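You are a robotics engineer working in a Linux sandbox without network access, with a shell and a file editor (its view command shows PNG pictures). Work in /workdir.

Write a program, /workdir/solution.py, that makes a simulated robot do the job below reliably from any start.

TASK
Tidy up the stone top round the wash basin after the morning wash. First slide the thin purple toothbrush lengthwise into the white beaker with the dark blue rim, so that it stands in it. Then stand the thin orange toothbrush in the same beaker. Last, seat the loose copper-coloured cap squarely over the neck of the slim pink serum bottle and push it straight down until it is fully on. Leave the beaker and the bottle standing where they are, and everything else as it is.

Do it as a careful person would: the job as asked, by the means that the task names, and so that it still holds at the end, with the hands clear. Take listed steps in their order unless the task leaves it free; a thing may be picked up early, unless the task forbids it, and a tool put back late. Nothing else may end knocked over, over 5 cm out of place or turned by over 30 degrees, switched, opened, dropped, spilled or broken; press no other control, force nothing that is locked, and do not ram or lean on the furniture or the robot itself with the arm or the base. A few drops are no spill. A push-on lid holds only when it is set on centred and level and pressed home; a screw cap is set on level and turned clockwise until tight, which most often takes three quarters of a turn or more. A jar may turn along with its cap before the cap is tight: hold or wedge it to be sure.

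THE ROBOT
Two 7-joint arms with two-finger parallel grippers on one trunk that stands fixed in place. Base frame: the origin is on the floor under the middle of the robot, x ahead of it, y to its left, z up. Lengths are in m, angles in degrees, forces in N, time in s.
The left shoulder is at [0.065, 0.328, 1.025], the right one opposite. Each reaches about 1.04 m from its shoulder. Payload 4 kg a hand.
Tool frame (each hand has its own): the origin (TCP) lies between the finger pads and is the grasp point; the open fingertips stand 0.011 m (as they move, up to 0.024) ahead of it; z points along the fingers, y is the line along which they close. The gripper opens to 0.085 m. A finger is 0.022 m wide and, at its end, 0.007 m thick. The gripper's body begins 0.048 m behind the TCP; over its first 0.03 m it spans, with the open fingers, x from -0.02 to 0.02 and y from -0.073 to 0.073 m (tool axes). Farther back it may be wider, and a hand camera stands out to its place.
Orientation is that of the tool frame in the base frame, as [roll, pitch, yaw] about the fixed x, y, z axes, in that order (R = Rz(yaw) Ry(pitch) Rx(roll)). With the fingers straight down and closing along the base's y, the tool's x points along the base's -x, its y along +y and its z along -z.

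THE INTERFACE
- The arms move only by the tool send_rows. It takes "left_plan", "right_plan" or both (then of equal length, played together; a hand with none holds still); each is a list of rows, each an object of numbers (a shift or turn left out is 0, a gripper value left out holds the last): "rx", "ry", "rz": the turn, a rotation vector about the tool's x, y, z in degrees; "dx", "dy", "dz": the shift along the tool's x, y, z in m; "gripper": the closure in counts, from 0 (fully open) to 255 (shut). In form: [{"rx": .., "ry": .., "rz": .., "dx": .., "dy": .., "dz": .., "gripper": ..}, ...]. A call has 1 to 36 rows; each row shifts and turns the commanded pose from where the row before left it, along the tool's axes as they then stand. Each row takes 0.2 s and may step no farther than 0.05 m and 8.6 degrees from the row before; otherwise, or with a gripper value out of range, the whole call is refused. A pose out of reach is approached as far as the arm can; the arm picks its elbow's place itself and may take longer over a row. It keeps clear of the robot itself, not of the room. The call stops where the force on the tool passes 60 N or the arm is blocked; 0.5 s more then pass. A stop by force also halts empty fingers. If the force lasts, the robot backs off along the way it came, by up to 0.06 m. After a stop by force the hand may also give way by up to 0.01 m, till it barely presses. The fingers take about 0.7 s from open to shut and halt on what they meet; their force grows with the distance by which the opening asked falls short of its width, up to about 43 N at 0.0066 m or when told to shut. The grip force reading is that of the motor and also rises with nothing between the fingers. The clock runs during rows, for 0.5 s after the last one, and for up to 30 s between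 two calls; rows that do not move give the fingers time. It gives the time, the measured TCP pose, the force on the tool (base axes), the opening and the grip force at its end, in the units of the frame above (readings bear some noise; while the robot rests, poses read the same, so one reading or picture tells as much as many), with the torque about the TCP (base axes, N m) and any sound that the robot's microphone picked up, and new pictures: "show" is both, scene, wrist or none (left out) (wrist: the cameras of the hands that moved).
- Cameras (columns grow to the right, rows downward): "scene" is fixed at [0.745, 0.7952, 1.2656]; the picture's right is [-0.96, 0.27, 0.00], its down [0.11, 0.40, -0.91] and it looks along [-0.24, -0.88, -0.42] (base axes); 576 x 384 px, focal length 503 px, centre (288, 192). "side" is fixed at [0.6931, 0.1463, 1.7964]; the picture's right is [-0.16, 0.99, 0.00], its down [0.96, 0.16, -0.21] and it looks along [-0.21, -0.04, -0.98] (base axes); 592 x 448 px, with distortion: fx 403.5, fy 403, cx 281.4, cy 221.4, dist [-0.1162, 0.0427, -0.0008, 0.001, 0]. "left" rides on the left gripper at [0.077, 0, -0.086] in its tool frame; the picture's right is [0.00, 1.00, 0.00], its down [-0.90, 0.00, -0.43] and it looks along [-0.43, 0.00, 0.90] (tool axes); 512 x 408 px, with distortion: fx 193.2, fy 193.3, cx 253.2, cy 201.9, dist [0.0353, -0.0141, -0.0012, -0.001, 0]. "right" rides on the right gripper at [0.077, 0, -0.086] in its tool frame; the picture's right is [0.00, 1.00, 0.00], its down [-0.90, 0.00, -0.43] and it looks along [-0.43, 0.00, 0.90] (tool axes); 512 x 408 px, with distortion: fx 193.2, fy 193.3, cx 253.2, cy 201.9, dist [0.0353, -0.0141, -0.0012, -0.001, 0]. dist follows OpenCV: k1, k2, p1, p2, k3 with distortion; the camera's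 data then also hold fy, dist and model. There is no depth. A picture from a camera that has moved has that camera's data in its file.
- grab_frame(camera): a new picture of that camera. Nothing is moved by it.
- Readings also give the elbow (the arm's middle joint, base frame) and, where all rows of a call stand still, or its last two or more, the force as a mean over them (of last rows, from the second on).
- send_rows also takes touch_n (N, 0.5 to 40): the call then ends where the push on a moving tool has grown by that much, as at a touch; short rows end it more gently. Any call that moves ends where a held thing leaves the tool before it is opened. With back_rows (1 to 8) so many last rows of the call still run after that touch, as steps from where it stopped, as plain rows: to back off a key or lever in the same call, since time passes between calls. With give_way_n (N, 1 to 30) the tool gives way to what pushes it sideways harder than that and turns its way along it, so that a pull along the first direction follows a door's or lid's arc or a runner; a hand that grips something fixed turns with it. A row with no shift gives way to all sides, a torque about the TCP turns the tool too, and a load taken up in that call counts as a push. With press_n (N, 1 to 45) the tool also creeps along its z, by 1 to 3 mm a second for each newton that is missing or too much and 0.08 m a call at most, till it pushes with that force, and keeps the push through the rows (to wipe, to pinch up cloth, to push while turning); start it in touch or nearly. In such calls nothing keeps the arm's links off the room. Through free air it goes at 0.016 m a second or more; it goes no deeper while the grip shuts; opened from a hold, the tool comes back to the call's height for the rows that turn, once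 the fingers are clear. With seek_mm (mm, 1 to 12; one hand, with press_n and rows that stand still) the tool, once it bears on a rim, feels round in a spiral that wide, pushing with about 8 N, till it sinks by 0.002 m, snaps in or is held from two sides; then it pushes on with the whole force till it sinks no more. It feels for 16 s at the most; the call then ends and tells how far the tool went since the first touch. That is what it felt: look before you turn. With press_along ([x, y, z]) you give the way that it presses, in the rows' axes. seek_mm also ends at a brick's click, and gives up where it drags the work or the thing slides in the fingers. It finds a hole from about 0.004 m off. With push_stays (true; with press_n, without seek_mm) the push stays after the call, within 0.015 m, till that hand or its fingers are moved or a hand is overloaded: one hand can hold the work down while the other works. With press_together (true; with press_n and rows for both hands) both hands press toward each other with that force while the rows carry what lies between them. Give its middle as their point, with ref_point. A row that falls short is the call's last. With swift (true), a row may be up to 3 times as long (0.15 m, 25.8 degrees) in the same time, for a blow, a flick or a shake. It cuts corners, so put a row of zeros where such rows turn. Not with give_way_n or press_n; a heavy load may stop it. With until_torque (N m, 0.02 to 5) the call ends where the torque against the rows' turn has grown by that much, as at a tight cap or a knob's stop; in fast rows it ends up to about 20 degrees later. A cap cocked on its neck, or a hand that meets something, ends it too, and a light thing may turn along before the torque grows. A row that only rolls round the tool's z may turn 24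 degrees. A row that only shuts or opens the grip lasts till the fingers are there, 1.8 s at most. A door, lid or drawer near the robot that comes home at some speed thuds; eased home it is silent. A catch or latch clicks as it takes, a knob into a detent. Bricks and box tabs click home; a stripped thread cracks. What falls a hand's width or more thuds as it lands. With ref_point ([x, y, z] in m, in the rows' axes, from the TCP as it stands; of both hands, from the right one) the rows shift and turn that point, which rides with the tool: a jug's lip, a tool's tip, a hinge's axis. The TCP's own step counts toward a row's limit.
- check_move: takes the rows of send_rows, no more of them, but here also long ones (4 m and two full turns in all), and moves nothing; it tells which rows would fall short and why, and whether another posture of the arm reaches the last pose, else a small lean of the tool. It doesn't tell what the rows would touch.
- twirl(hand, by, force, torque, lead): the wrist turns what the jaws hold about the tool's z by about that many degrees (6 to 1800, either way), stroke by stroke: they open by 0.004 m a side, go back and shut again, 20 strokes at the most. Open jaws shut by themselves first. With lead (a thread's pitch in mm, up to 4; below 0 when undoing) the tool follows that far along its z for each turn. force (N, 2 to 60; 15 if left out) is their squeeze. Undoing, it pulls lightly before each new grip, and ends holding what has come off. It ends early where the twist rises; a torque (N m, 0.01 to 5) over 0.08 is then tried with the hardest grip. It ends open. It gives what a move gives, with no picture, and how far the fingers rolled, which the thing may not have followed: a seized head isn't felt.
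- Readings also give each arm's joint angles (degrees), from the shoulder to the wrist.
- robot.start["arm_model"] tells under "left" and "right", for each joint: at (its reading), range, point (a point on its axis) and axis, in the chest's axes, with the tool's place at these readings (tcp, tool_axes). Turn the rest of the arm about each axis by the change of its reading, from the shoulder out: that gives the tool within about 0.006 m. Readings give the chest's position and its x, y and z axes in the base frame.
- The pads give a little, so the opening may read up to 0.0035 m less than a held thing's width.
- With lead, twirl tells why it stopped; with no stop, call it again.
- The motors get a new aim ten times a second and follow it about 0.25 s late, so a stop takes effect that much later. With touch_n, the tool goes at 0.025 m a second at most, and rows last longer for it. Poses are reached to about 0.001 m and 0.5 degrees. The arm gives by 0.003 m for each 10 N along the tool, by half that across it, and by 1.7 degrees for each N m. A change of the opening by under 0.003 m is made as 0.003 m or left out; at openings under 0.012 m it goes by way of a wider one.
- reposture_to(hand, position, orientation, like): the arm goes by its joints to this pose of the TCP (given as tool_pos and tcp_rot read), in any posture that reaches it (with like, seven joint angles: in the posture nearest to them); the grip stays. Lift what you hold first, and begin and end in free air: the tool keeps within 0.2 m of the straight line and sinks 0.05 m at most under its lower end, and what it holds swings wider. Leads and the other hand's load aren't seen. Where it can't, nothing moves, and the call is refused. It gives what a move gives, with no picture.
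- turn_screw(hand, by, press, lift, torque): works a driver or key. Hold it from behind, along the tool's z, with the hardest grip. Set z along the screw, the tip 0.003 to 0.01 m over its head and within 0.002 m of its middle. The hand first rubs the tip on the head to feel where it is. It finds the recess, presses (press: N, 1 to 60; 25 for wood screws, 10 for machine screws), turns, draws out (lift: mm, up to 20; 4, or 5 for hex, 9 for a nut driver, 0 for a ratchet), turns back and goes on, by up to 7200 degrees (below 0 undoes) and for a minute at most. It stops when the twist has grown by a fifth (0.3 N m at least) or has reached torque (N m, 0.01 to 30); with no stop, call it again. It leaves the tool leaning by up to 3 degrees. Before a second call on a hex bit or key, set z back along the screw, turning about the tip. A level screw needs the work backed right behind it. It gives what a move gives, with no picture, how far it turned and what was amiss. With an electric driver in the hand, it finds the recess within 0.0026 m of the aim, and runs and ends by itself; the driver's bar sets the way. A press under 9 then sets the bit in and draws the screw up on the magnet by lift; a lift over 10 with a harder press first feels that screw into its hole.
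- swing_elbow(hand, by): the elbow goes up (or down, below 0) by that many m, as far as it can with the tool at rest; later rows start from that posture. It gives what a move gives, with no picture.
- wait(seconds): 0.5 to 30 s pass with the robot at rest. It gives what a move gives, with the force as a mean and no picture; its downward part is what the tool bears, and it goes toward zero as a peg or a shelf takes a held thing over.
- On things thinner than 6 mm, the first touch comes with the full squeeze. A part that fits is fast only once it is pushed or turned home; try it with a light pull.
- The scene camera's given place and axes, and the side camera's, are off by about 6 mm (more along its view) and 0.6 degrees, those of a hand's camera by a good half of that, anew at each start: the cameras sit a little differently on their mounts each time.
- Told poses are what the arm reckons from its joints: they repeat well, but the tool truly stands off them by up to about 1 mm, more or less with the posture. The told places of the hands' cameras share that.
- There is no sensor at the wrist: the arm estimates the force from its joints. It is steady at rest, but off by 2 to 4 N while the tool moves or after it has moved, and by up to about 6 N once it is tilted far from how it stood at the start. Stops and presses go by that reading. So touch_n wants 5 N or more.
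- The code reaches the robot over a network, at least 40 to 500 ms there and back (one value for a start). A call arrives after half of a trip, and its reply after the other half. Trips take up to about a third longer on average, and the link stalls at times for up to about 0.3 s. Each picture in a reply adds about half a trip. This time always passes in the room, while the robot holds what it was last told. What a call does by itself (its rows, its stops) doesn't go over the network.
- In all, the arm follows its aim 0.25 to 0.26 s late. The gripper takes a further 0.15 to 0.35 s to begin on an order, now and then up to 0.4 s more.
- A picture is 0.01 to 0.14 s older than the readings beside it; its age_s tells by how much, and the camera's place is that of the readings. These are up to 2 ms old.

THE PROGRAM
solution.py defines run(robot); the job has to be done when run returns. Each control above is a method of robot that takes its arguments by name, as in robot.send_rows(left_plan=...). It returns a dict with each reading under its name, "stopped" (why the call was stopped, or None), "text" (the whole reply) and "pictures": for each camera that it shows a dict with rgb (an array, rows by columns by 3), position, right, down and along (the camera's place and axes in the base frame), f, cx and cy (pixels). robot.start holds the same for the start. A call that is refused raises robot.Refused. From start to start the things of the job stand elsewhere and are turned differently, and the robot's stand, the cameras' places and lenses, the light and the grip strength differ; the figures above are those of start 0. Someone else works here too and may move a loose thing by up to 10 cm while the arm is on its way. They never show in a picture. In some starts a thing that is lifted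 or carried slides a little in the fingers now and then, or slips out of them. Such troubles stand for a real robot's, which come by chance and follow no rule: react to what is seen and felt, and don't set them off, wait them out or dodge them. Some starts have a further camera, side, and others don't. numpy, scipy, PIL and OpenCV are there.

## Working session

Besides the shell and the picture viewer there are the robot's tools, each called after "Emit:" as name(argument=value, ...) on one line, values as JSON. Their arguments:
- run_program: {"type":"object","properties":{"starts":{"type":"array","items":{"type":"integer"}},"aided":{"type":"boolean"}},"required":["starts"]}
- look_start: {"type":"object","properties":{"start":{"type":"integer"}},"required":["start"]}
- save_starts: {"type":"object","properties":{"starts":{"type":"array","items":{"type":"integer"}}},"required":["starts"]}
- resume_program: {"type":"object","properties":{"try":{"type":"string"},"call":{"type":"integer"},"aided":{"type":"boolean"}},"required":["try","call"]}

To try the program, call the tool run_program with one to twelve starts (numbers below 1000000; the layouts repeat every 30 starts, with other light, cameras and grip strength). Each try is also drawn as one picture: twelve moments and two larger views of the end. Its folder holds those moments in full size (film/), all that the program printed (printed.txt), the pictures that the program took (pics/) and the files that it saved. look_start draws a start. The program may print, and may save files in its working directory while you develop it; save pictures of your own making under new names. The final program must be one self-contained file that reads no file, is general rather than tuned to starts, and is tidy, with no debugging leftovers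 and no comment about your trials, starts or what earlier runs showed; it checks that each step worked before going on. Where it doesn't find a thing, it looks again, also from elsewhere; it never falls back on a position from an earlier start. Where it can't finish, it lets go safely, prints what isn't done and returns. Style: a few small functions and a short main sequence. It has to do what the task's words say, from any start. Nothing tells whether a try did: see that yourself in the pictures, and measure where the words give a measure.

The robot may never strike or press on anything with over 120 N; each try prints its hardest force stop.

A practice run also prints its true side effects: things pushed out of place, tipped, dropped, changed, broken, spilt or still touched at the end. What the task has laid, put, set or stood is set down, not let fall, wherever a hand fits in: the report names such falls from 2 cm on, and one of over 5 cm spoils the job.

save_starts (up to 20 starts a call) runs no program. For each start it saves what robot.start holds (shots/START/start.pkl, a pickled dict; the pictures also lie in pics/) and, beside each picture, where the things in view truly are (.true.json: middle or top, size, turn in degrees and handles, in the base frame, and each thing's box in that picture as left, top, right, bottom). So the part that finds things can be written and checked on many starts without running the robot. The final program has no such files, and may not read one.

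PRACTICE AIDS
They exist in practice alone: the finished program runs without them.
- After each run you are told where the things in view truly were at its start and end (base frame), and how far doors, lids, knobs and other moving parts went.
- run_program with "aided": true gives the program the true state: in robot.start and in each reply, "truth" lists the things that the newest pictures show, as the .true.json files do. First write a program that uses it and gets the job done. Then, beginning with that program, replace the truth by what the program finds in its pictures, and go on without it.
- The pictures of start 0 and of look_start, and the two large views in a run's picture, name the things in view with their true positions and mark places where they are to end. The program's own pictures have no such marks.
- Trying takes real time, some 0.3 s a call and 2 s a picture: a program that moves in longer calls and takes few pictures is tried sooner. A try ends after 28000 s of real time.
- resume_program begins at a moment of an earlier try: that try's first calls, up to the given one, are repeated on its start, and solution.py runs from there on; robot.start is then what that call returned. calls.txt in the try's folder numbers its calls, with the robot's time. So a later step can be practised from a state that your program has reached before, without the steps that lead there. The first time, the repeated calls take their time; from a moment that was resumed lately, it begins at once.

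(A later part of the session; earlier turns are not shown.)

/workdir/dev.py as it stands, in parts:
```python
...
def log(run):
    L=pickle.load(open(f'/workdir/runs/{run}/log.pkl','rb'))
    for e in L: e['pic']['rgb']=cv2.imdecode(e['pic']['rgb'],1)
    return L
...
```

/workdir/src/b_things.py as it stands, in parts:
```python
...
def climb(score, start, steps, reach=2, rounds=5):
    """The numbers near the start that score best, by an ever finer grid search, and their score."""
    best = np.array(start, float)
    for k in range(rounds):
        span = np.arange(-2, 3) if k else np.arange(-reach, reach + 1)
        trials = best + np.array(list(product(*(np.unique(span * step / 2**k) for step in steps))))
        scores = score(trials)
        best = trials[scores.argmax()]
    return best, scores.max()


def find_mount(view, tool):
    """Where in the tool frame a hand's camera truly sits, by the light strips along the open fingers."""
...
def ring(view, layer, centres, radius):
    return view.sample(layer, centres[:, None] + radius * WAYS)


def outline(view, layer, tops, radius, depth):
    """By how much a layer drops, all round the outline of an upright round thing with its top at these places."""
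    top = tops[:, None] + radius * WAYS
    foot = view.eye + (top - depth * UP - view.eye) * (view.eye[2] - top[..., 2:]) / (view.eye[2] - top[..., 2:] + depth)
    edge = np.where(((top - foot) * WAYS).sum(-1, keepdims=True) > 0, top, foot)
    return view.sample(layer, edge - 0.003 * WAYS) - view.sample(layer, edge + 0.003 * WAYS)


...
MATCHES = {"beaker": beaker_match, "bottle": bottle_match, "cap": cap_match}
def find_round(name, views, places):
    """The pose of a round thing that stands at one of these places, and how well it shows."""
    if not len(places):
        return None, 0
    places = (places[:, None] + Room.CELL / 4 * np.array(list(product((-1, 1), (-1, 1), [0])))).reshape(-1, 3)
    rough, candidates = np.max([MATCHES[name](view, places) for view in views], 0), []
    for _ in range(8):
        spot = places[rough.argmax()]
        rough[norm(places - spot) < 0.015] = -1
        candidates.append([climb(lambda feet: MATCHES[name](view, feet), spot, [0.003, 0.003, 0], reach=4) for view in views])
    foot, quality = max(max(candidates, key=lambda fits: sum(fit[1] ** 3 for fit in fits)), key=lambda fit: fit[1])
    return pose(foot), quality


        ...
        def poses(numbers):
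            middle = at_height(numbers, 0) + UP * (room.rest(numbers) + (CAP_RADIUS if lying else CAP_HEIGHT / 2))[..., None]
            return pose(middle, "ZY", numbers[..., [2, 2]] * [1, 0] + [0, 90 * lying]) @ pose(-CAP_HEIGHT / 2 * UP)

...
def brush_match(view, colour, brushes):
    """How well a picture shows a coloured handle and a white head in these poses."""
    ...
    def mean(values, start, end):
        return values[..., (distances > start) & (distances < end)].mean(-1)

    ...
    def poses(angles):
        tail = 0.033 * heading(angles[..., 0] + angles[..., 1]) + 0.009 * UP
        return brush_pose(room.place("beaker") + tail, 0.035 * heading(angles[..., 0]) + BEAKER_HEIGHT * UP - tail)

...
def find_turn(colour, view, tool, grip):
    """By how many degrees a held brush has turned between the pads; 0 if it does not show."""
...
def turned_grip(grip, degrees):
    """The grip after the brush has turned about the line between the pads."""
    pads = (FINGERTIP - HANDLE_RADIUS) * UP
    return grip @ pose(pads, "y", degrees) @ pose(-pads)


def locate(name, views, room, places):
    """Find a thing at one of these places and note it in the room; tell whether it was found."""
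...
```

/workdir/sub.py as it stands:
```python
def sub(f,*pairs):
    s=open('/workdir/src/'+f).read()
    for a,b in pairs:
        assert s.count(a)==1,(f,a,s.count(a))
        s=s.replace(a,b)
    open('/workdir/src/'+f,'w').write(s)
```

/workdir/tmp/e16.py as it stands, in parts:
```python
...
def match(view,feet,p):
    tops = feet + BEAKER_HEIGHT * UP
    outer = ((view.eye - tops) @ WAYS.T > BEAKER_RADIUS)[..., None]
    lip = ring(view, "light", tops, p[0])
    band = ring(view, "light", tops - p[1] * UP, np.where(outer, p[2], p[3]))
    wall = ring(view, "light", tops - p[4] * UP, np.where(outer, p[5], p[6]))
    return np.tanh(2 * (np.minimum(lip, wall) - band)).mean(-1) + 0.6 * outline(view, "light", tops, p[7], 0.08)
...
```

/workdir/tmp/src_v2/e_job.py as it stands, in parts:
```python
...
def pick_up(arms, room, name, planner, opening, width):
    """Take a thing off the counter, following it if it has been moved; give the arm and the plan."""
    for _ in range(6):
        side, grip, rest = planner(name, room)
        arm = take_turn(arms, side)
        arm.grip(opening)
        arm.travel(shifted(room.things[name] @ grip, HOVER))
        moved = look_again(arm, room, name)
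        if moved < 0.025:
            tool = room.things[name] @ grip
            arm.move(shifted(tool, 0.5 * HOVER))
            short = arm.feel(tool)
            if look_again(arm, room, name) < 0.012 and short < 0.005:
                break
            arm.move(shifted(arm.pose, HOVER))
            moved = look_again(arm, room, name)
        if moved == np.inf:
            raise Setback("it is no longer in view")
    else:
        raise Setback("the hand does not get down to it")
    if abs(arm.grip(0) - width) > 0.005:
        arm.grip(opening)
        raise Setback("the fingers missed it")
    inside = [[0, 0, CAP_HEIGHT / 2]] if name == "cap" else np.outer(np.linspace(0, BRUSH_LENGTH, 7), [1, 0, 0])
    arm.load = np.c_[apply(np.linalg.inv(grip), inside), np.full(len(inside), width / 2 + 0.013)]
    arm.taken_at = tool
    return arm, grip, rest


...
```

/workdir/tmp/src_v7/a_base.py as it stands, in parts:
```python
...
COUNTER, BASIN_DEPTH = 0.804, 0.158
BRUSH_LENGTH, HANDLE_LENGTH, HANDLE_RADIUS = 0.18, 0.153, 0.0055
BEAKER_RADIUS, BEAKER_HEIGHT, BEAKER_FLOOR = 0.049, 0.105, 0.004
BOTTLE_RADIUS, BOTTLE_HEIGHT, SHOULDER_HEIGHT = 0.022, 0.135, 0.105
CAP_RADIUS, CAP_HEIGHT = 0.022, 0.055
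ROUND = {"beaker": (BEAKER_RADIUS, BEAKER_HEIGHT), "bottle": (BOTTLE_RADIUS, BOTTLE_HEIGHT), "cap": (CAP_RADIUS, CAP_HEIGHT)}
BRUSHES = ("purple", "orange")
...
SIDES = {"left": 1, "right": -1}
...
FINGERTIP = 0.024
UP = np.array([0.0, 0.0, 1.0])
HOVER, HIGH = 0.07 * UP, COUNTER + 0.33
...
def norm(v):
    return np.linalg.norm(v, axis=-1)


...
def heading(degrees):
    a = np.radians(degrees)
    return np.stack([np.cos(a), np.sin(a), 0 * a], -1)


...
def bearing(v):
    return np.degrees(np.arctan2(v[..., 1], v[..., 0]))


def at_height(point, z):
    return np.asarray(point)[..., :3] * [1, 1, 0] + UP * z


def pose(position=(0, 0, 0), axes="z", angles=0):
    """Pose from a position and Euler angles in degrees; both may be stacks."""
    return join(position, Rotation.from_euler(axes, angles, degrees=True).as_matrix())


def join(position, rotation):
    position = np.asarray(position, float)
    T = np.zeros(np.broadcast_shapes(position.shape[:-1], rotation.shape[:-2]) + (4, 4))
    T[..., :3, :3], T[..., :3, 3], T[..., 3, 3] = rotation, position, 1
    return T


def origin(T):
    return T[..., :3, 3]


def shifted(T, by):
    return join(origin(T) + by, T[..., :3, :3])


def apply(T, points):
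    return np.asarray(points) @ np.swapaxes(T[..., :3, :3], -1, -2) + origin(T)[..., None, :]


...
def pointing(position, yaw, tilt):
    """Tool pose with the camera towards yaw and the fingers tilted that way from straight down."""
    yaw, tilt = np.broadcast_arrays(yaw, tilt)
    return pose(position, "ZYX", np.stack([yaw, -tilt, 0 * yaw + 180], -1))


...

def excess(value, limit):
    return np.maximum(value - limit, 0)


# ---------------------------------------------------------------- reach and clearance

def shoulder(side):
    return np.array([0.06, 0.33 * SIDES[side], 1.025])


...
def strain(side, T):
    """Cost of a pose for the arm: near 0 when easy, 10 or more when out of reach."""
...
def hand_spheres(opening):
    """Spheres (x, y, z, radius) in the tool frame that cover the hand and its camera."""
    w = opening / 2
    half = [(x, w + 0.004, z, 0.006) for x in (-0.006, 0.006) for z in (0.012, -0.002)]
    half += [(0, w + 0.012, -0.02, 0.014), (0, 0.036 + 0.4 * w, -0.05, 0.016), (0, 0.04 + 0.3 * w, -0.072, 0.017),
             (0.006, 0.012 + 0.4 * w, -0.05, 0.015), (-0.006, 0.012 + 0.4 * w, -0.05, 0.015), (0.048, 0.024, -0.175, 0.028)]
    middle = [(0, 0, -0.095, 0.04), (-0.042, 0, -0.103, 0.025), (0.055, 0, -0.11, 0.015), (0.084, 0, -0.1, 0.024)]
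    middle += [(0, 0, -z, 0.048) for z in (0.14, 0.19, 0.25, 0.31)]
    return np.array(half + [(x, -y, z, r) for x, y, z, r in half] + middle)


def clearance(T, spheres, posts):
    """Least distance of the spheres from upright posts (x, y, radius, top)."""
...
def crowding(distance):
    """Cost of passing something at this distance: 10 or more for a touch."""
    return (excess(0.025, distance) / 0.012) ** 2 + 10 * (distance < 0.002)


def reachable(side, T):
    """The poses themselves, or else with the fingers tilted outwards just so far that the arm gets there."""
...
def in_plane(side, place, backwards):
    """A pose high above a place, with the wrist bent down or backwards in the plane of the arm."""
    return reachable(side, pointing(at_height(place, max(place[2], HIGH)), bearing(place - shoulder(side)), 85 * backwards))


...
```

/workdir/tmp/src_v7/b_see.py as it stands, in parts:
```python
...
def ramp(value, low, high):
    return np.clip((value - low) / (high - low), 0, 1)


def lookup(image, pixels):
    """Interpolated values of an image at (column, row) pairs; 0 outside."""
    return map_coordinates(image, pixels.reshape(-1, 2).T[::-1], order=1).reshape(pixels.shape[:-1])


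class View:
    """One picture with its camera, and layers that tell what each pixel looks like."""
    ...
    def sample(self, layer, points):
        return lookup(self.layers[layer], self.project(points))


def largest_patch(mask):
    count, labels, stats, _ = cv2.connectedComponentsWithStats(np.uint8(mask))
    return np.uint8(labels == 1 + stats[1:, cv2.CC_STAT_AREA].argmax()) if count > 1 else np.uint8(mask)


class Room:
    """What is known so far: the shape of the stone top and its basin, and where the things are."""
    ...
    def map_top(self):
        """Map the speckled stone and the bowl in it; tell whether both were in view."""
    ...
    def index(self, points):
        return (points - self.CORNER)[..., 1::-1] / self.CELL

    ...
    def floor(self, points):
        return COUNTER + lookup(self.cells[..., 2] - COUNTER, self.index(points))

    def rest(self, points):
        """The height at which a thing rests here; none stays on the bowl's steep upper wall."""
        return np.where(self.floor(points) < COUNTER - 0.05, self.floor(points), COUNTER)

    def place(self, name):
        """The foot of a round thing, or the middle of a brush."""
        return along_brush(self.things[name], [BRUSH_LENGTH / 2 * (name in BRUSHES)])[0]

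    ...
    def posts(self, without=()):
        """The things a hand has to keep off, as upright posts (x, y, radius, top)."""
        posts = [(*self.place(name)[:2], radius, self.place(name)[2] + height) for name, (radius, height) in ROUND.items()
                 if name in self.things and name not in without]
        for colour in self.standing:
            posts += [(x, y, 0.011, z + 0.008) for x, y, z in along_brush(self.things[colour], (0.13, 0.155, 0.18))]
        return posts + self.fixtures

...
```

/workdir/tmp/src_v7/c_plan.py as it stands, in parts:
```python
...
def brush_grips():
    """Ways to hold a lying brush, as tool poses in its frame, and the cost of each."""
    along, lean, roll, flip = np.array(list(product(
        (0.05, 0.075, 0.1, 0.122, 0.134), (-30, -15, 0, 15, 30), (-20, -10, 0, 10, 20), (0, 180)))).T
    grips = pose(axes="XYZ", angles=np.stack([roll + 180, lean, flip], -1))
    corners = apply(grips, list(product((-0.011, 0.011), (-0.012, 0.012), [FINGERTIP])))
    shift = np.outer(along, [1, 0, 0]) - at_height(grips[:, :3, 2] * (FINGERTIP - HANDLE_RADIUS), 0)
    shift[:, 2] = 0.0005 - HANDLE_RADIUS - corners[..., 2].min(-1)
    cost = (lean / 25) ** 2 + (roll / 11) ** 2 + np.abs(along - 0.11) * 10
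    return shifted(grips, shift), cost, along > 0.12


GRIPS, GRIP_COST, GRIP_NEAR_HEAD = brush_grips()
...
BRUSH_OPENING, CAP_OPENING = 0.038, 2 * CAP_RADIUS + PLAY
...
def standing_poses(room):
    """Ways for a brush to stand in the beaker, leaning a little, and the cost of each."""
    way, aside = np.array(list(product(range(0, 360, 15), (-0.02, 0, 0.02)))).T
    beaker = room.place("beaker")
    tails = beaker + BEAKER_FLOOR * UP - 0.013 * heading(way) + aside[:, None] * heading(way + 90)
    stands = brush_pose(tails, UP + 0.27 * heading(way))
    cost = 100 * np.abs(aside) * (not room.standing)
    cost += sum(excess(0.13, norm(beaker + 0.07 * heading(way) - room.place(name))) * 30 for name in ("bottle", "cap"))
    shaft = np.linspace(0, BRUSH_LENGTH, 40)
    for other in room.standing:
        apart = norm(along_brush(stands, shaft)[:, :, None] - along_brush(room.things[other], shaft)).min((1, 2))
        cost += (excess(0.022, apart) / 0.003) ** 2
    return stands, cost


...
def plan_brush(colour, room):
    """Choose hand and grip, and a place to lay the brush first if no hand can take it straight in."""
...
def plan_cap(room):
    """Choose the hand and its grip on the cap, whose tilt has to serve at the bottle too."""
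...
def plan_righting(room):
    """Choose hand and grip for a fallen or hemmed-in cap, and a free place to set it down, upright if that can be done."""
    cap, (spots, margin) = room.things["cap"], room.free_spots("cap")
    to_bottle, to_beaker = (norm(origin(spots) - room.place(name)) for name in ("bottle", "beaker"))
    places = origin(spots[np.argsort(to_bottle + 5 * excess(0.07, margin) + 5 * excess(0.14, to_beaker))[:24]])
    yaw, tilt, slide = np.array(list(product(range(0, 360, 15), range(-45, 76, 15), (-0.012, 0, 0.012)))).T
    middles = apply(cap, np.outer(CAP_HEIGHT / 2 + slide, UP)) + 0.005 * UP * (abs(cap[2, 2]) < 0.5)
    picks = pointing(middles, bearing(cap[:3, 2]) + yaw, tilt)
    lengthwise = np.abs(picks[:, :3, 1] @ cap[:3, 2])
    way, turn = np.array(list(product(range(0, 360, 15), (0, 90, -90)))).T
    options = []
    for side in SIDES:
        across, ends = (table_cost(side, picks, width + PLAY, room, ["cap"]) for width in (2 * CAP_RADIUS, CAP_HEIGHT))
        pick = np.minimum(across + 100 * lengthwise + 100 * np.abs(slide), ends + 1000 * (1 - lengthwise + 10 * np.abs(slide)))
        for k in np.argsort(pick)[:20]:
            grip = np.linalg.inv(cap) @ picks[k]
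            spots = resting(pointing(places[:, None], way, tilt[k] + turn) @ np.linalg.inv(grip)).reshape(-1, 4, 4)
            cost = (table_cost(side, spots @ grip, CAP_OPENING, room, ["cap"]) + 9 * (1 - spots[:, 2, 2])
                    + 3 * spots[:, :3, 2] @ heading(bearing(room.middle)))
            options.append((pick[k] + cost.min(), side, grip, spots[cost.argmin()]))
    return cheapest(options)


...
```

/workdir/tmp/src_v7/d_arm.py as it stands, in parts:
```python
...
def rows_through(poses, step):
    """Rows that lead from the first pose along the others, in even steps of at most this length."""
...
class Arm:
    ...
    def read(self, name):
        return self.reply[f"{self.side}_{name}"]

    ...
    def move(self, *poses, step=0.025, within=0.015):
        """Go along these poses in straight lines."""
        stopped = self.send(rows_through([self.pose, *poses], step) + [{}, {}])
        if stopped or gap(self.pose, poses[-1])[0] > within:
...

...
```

```bash
cd /workdir && cp solution.py tmp/before_wrap.py && awk 'length>120 {print FILENAME":"FNR":"$0}' src/*.py
```

```text
src/a_base.py:20:ROUND = {"beaker": (BEAKER_RADIUS, BEAKER_HEIGHT), "bottle": (BOTTLE_RADIUS, BOTTLE_HEIGHT), "cap": (CAP_RADIUS, CAP_HEIGHT)}
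src/a_base.py:140:    soft = ((excess(span, 0.67) / 0.03) ** 2 + excess(0.36, span) / 0.05 + excess(20, flex) / 20 + excess(flex, 100) / 20
src/a_base.py:150:             (0.006, 0.012 + 0.4 * w, -0.05, 0.015), (-0.006, 0.012 + 0.4 * w, -0.05, 0.015), (0.048, 0.024, -0.175, 0.028)]
src/a_base.py:184:    return reachable(side, pointing(at_height(place, max(place[2], HIGH)), bearing(place - shoulder(side)), 85 * backwards))
src/b_see.py:86:        stone = largest_patch(cv2.morphologyEx(np.uint8(votes > 0.1 * len(self.views)), cv2.MORPH_OPEN, np.ones((4, 4))))
src/b_see.py:99:        for side, point in product(SIDES, border[:, 0].tolist()):  # all between the robot and the stone is open to the arms
src/b_see.py:139:        posts = [(*self.place(name)[:2], radius, self.place(name)[2] + height) for name, (radius, height) in ROUND.items()
src/b_things.py:18:    edges = [(0.0468 + s * 0.0027, z, s, 0) for s in (-1, 1) for z in (-0.019, -0.012, -0.005)] + [(0.0468, -0.026, 0, -1)] * 2
src/b_things.py:37:    foot = view.eye + (top - depth * UP - view.eye) * (view.eye[2] - top[..., 2:]) / (view.eye[2] - top[..., 2:] + depth)
src/b_things.py:50:    return (0.8 * np.tanh(4 * np.minimum(lip - band, edge)) + 0.3 * np.tanh(4 * (np.minimum(lip, wall) - band))).mean(-1)
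src/b_things.py:56:    hole = np.tanh(ring(view, "light", tops, 0.0095) - ring(view, "light", tops, 0.0055)) * ring(view, "pink", tops, 0.0095)
src/b_things.py:77:        candidates.append([climb(lambda feet: MATCHES[name](view, feet), spot, [0.003, 0.003, 0], reach=4) for view in views])
src/b_things.py:86:    flanks = heading(bearing(eye) + np.degrees(np.arccos(ramp(CAP_RADIUS / norm(eye[..., :2]), 0, 1))) * np.repeat([-1, 1], 5))
src/b_things.py:92:    return np.tanh(view.sample("copper", apply(caps, edge - outward)) - view.sample("copper", apply(caps, edge + outward))).mean(-1)
src/b_things.py:107:    """The pose of a cap that stands or lies at one of these places, its mouth the way it was last, and how well it shows."""
src/b_things.py:110:            middle = at_height(numbers, 0) + UP * (room.rest(numbers) + (CAP_RADIUS if lying else CAP_HEIGHT / 2))[..., None]
src/b_things.py:145:    head = mean(light - 2 * excess(tinted, 0), HANDLE_LENGTH, 1) * mean(excess(tinted, 0), HANDLE_LENGTH - 0.02, HANDLE_LENGTH)
src/b_things.py:153:    tail, head = ends + UP * (HANDLE_RADIUS + np.where(room.rest(middle) < COUNTER, room.floor(ends), COUNTER))[..., None]
src/b_things.py:168:    middle, left, right = (lookup(seen, room.index(line + k * heading(angles + 90)[:, None])) for k in (0, 0.028, -0.028))
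src/b_things.py:200:        poses = tool @ pose(numbers * [1, 0, 0] + numbers[:, [1]] * UP) @ np.linalg.inv(turned_grip(grip, numbers[:, 2]))
src/b_things.py:217:    elif name == "cap" and room.cap_handled_at and not room.capped:  # only where it can have fallen: dark bottles look like it
src/b_things.py:218:        near = (norm(places[:, None] - [room.place("bottle"), *room.cap_handled_at]).min(1) < 0.24) | (room.rest(places) < COUNTER)
src/c_plan.py:87:    options = [((pick[side] + insert[side]).min(), side, GRIPS[(pick[side] + insert[side]).argmin()], None) for side in SIDES]
src/c_plan.py:116:    return list(zip(reach + crowding(clearance(T, hand_spheres(CAP_OPENING), room.posts(without=("bottle", "cap")))), T))
src/c_plan.py:139:    """Choose hand and grip for a fallen or hemmed-in cap, and a free place to set it down, upright if that can be done."""
src/c_plan.py:151:        pick = np.minimum(across + 100 * lengthwise + 100 * np.abs(slide), ends + 1000 * (1 - lengthwise + 10 * np.abs(slide)))
src/d_arm.py:11:    T = join(interp1d(knots, origin(poses), axis=0)(marks), Slerp(knots, Rotation.from_matrix(poses[:, :3, :3]))(marks).as_matrix())
src/d_arm.py:82:        self.move(shifted(self.pose, min(0.06, rise) * UP), reachable(self.side, shifted(self.pose, rise * UP)), within=0.1)
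src/d_arm.py:127:        yaw, tilt, distance, across = np.array(list(product(range(-60, 61, 15), range(0, 66, 5), (0.25, 0.3, 0.38), (-0.3, 0.3)))).T
src/e_job.py:37:    """Find the beaker anew, and see which of these brushes stand in it; look from elsewhere if one that should is missed."""
src/e_job.py:67:        tool, slack = room.things[name] @ grip, 0.012 * (room.place(name)[2] < COUNTER - 0.03)  # the bowl's depth is felt
src/e_job.py:222:    tool = shifted(seat, room.place("cap") + CAP_HEIGHT * UP - apply(seat, [[-0.011 * (seat[2, 0] > 0.01), 0, FINGERTIP]])[0])
```

```bash
cd /workdir && cat > tmp/tidy1.py <<'E'
import sys;sys.path.insert(0,'/workdir')
from sub import sub
sub('a_base.py',
('''ROUND = {"beaker": (BEAKER_RADIUS, BEAKER_HEIGHT), "bottle": (BOTTLE_RADIUS, BOTTLE_HEIGHT), "cap": (CAP_RADIUS, CAP_HEIGHT)}''',
'''ROUND = {"beaker": (BEAKER_RADIUS, BEAKER_HEIGHT), "bottle": (BOTTLE_RADIUS, BOTTLE_HEIGHT),
         "cap": (CAP_RADIUS, CAP_HEIGHT)}'''),
('''    soft = ((excess(span, 0.67) / 0.03) ** 2 + excess(0.36, span) / 0.05 + excess(20, flex) / 20 + excess(flex, 100) / 20
            + excess(spin, 125) / 25 + np.abs(q[..., 4]) / 200 + excess(-q[..., 1], 5) / 15)
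    return soft + 10 *''','''    arm = (excess(span, 0.67) / 0.03) ** 2 + excess(0.36, span) / 0.05 + excess(-q[..., 1], 5) / 15
    wrist = excess(20, flex) / 20 + excess(flex, 100) / 20 + excess(spin, 125) / 25 + np.abs(q[..., 4]) / 200
    return arm + wrist + 10 *'''),
('''    half += [(0, w + 0.012, -0.02, 0.014), (0, 0.036 + 0.4 * w, -0.05, 0.016), (0, 0.04 + 0.3 * w, -0.072, 0.017),
             (0.006, 0.012 + 0.4 * w, -0.05, 0.015), (-0.006, 0.012 + 0.4 * w, -0.05, 0.015), (0.048, 0.024, -0.175, 0.028)]
''','''    half += [(0, w + 0.012, -0.02, 0.014), (0, 0.036 + 0.4 * w, -0.05, 0.016), (0, 0.04 + 0.3 * w, -0.072, 0.017)]
    half += [(x, 0.012 + 0.4 * w, -0.05, 0.015) for x in (-0.006, 0.006)] + [(0.048, 0.024, -0.175, 0.028)]
'''),
('''    return reachable(side, pointing(at_height(place, max(place[2], HIGH)), bearing(place - shoulder(side)), 85 * backwards))''',
'''    above = at_height(place, max(place[2], HIGH))
    return reachable(side, pointing(above, bearing(place - shoulder(side)), 85 * backwards))'''),
('''def excess(value, limit):
    return np.maximum(value - limit, 0)
''','''def excess(value, limit):
    return np.maximum(value - limit, 0)


def choices(*ranges):
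    """Every combination of these values, as one array for each range."""
    return np.array(list(product(*ranges))).T
'''))
sub('b_see.py',
('''        stone = largest_patch(cv2.morphologyEx(np.uint8(votes > 0.1 * len(self.views)), cv2.MORPH_OPEN, np.ones((4, 4))))
''','''        stone = np.uint8(votes > 0.1 * len(self.views))
        stone = largest_patch(cv2.morphologyEx(stone, cv2.MORPH_OPEN, np.ones((4, 4))))
'''),
("  # all between the robot and the stone is open to the arms","  # all between robot and stone is open to the arms"),
('''        posts = [(*self.place(name)[:2], radius, self.place(name)[2] + height) for name, (radius, height) in ROUND.items()
                 if name in self.things and name not in without]''','''        posts = [(*self.place(name)[:2], radius, self.place(name)[2] + height)
                 for name, (radius, height) in ROUND.items() if name in self.things and name not in without]'''))
sub('b_things.py',
('''        trials = best + np.array(list(product(*(np.unique(span * step / 2**k) for step in steps))))''',
'''        trials = best + choices(*(np.unique(span * step / 2**k) for step in steps)).T'''),
(''' for z in (-0.019, -0.012, -0.005)] + [(0.0468, -0.026, 0, -1)] * 2
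''',''' for z in (-0.019, -0.012, -0.005)]
    edges += [(0.0468, -0.026, 0, -1)] * 2
'''),
('''    foot = view.eye + (top - depth * UP - view.eye) * (view.eye[2] - top[..., 2:]) / (view.eye[2] - top[..., 2:] + depth)
''','''    below = view.eye[2] - top[..., 2:]
    foot = view.eye + (top - depth * UP - view.eye) * below / (below + depth)
'''),
('''    return (0.8 * np.tanh(4 * np.minimum(lip - band, edge)) + 0.3 * np.tanh(4 * (np.minimum(lip, wall) - band))).mean(-1)
''','''    bright_lip, dark_band = np.minimum(lip - band, edge), np.minimum(lip, wall) - band
    return (0.8 * np.tanh(4 * bright_lip) + 0.3 * np.tanh(4 * dark_band)).mean(-1)
'''),
('''    hole = np.tanh(ring(view, "light", tops, 0.0095) - ring(view, "light", tops, 0.0055)) * ring(view, "pink", tops, 0.0095)
    return 0.6 * (np.tanh(outline(view, "pink", shoulders, BOTTLE_RADIUS, SHOULDER_HEIGHT)) + hole).mean(-1)
''','''    body = np.tanh(outline(view, "pink", shoulders, BOTTLE_RADIUS, SHOULDER_HEIGHT))
    hole = np.tanh(ring(view, "light", tops, 0.0095) - ring(view, "light", tops, 0.0055))
    return 0.6 * (body + hole * ring(view, "pink", tops, 0.0095)).mean(-1)
'''),
('''    places = (places[:, None] + Room.CELL / 4 * np.array(list(product((-1, 1), (-1, 1), [0])))).reshape(-1, 3)
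    rough, candidates = np.max([MATCHES[name](view, places) for view in views], 0), []
''','''    match, candidates = MATCHES[name], []
    places = (places[:, None] + Room.CELL / 4 * choices((-1, 1), (-1, 1), [0]).T).reshape(-1, 3)
    rough = np.max([match(view, places) for view in views], 0)
'''),
("climb(lambda feet: MATCHES[name](view, feet), spot,","climb(lambda feet: match(view, feet), spot,"),
('''    flanks = heading(bearing(eye) + np.degrees(np.arccos(ramp(CAP_RADIUS / norm(eye[..., :2]), 0, 1))) * np.repeat([-1, 1], 5))
''','''    tangent = np.degrees(np.arccos(ramp(CAP_RADIUS / norm(eye[..., :2]), 0, 1)))
    flanks = heading(bearing(eye) + tangent * np.repeat([-1, 1], 5))
'''),
('''    return np.tanh(view.sample("copper", apply(caps, edge - outward)) - view.sample("copper", apply(caps, edge + outward))).mean(-1)
''','''    inside, outside = (view.sample("copper", apply(caps, edge + s * outward)) for s in (-1, 1))
    return np.tanh(inside - outside).mean(-1)
'''),
('''"""The pose of a cap that stands or lies at one of these places, its mouth the way it was last, and how well it shows."""''',
'''"""The pose of a cap that stands or lies at one of these places, its mouth as before, and how well it shows."""'''),
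('''            middle = at_height(numbers, 0) + UP * (room.rest(numbers) + (CAP_RADIUS if lying else CAP_HEIGHT / 2))[..., None]
''','''            height = room.rest(numbers) + (CAP_RADIUS if lying else CAP_HEIGHT / 2)
            middle = at_height(numbers, height[..., None])
'''),
('''    head = mean(light - 2 * excess(tinted, 0), HANDLE_LENGTH, 1) * mean(excess(tinted, 0), HANDLE_LENGTH - 0.02, HANDLE_LENGTH)
    return mean(tinted, 0, HANDLE_LENGTH) - 0.15 * mean(excess(tinted, 0), -1, 0) + 0.6 * head
''','''    neck = mean(excess(tinted, 0), HANDLE_LENGTH - 0.02, HANDLE_LENGTH)
    head = mean(light - 2 * excess(tinted, 0), HANDLE_LENGTH, 1)
    return mean(tinted, 0, HANDLE_LENGTH) - 0.15 * mean(excess(tinted, 0), -1, 0) + 0.6 * head * neck
'''),
('''    tail, head = ends + UP * (HANDLE_RADIUS + np.where(room.rest(middle) < COUNTER, room.floor(ends), COUNTER))[..., None]
''','''    heights = HANDLE_RADIUS + np.where(room.rest(middle) < COUNTER, room.floor(ends), COUNTER)
    tail, head = at_height(ends, heights[..., None])
'''),
('''    middle, left, right = (lookup(seen, room.index(line + k * heading(angles + 90)[:, None])) for k in (0, 0.028, -0.028))
''','''    aside = 0.028 * heading(angles + 90)[:, None]
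    middle, left, right = (lookup(seen, room.index(line + k * aside)) for k in (0, 1, -1))
'''),
('''        poses = tool @ pose(numbers * [1, 0, 0] + numbers[:, [1]] * UP) @ np.linalg.inv(turned_grip(grip, numbers[:, 2]))
        return brush_match(view, colour, poses)
''','''        slide = pose(numbers * [1, 0, 0] + numbers[:, [1]] * UP)
        return brush_match(view, colour, tool @ slide @ np.linalg.inv(turned_grip(grip, numbers[:, 2])))
'''),
('''    elif name == "cap" and room.cap_handled_at and not room.capped:  # only where it can have fallen: dark bottles look like it
        near = (norm(places[:, None] - [room.place("bottle"), *room.cap_handled_at]).min(1) < 0.24) | (room.rest(places) < COUNTER)
''','''    elif name == "cap" and room.cap_handled_at and not room.capped:
        away = norm(places[:, None] - [room.place("bottle"), *room.cap_handled_at]).min(1)
        near = (away < 0.24) | (room.rest(places) < COUNTER)  # only where it can have fallen: dark bottles look like it
'''))
sub('c_plan.py',
('''    along, lean, roll, flip = np.array(list(product(
        (0.05, 0.075, 0.1, 0.122, 0.134), (-30, -15, 0, 15, 30), (-20, -10, 0, 10, 20), (0, 180)))).T
''','''    along, lean, roll, flip = choices((0.05, 0.075, 0.1, 0.122, 0.134), range(-30, 31, 15), range(-20, 21, 10), (0, 180))
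'''.replace("roll, flip = choices(","roll, flip = choices(\n        ")),
("np.array(list(product(range(0, 360, 15), (-0.02, 0, 0.02)))).T","choices(range(0, 360, 15), (-0.02, 0, 0.02))"),
('''    options = [((pick[side] + insert[side]).min(), side, GRIPS[(pick[side] + insert[side]).argmin()], None) for side in SIDES]
''','''    total = {side: pick[side] + insert[side] for side in SIDES}
    options = [(cost.min(), side, GRIPS[cost.argmin()], None) for side, cost in total.items()]
'''),
('''    return list(zip(reach + crowding(clearance(T, hand_spheres(CAP_OPENING), room.posts(without=("bottle", "cap")))), T))
''','''    apart = clearance(T, hand_spheres(CAP_OPENING), room.posts(without=("bottle", "cap")))
    return list(zip(reach + crowding(apart), T))
'''),
("and a free place to set it down, upright if that can be done.","and a free place to set it down, upright if possible."),
("np.array(list(product(range(0, 360, 15), range(-45, 76, 15), (-0.012, 0, 0.012)))).T","choices(range(0, 360, 15), range(-45, 76, 15), (-0.012, 0, 0.012))"),
("np.array(list(product(range(0, 360, 15), (0, 90, -90)))).T","choices(range(0, 360, 15), (0, 90, -90))"),
('''        pick = np.minimum(across + 100 * lengthwise + 100 * np.abs(slide), ends + 1000 * (1 - lengthwise + 10 * np.abs(slide)))
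''','''        pick = np.minimum(across + 100 * (lengthwise + np.abs(slide)),
                          ends + 1000 * (1 - lengthwise + 10 * np.abs(slide)))
'''))
sub('d_arm.py',
('''    T = join(interp1d(knots, origin(poses), axis=0)(marks), Slerp(knots, Rotation.from_matrix(poses[:, :3, :3]))(marks).as_matrix())
''','''    turns = Slerp(knots, Rotation.from_matrix(poses[:, :3, :3]))(marks).as_matrix()
    T = join(interp1d(knots, origin(poses), axis=0)(marks), turns)
'''),
('''        self.move(shifted(self.pose, min(0.06, rise) * UP), reachable(self.side, shifted(self.pose, rise * UP)), within=0.1)
''','''        top = reachable(self.side, shifted(self.pose, rise * UP))
        self.move(shifted(self.pose, min(0.06, rise) * UP), top, within=0.1)
'''),
("np.array(list(product(range(-60, 61, 15), range(0, 66, 5), (0.25, 0.3, 0.38), (-0.3, 0.3)))).T","choices(range(-60, 61, 15), range(0, 66, 5), (0.25, 0.3, 0.38), (-0.3, 0.3))"))
sub('e_job.py',
("Find the beaker anew, and see which of these brushes stand in it; look from elsewhere if one that should is missed.","Find the beaker anew and see which of these brushes stand in it; if one is missed, look from elsewhere."),
('''        tool, slack = room.things[name] @ grip, 0.012 * (room.place(name)[2] < COUNTER - 0.03)  # the bowl's depth is felt
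''','''        tool = room.things[name] @ grip
        slack = 0.012 * (room.place(name)[2] < COUNTER - 0.03)  # the bowl's depth is felt
'''),
('''    tool = shifted(seat, room.place("cap") + CAP_HEIGHT * UP - apply(seat, [[-0.011 * (seat[2, 0] > 0.01), 0, FINGERTIP]])[0])
''','''    tip = apply(seat, [[-0.011 * (seat[2, 0] > 0.01), 0, FINGERTIP]])[0]
    tool = shifted(seat, room.place("cap") + CAP_HEIGHT * UP - tip)
'''))
E
python3 tmp/tidy1.py && ./build.sh final && awk 'length>120 {print FILENAME":"FNR":"$0}' src/*.py
cat > tmp/eq.py <<'E'
# old and new source must give the same numbers
exec(open('ev.py').read())
import importlib.util
def load(p,n):
    s=importlib.util.spec_from_file_location(n,p);m=importlib.util.module_from_spec(s);s.loader.exec_module(m);return m
def trial(m):
    out=[]
    for r in ('031_start123','034_start131'):
        L=dev.log(r);pics={e['cam']:e['pic'] for e in L[:4] if e['t']==0};room=m.Room(pics)
        S=[m.View(e['pic']) for e in L if e['tag'].startswith('survey') and e['t']>0]
        room.views+=S[:3];room.map_top();out+=[room.cells,room.open]
        out.append(m.find_mount(m.View(pics['left']),tool([e for e in L if e['cam']=='left'][0])))
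        for n in (*ROUND,*BRUSHES): m.locate(n,S[:3],room,room.top);out.append(room.things[n])
        for n in BRUSHES: out.append(m.plan_brush(n,room)[1])
        out.append(m.plan_cap(room)[1]);out+=m.plan_righting(room)[1:]
        out.append(m.find_turn('purple',m.View(pics['scene']),room.things['purple']@m.GRIPS[5],m.GRIPS[5]))
        out.append([list(x.values()) for x in m.rows_through([m.GRIPS[0],m.GRIPS[99],m.in_plane('left',np.array([.6,.2,.9]),True)],.02)])
        out.append(m.strain('left',room.things['purple']@m.GRIPS));out.append(np.sort(m.hand_spheres(.04),0))
        if len(S)>7:
            room.cap_handled_at.append(room.place('cap'));m.locate('cap',S[3:8],room,room.top);out.append(room.things['cap'])
    return out
a,b=trial(load('tmp/before_wrap.py','a')),trial(load('solution.py','b'))
print(len(a),[float(np.abs(np.array(x)-np.array(y)).max())<1e-6 for x,y in zip(a,b)])
E
python3 tmp/eq.py
```

```text
1232 solution.py
35 [True, True, True, True, True, True, True, True, True, True, True, True, True, True, True, True, True, True, True, True, True, True, True, True, True, True, True, True, True, True, True, True, True, True, True]
```

```bash
cd /workdir && wc -l solution.py && ls runs | tail -5
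```

```text
1232 solution.py
034_start131
034_start132
034_start133
034_start134
034_start135
```

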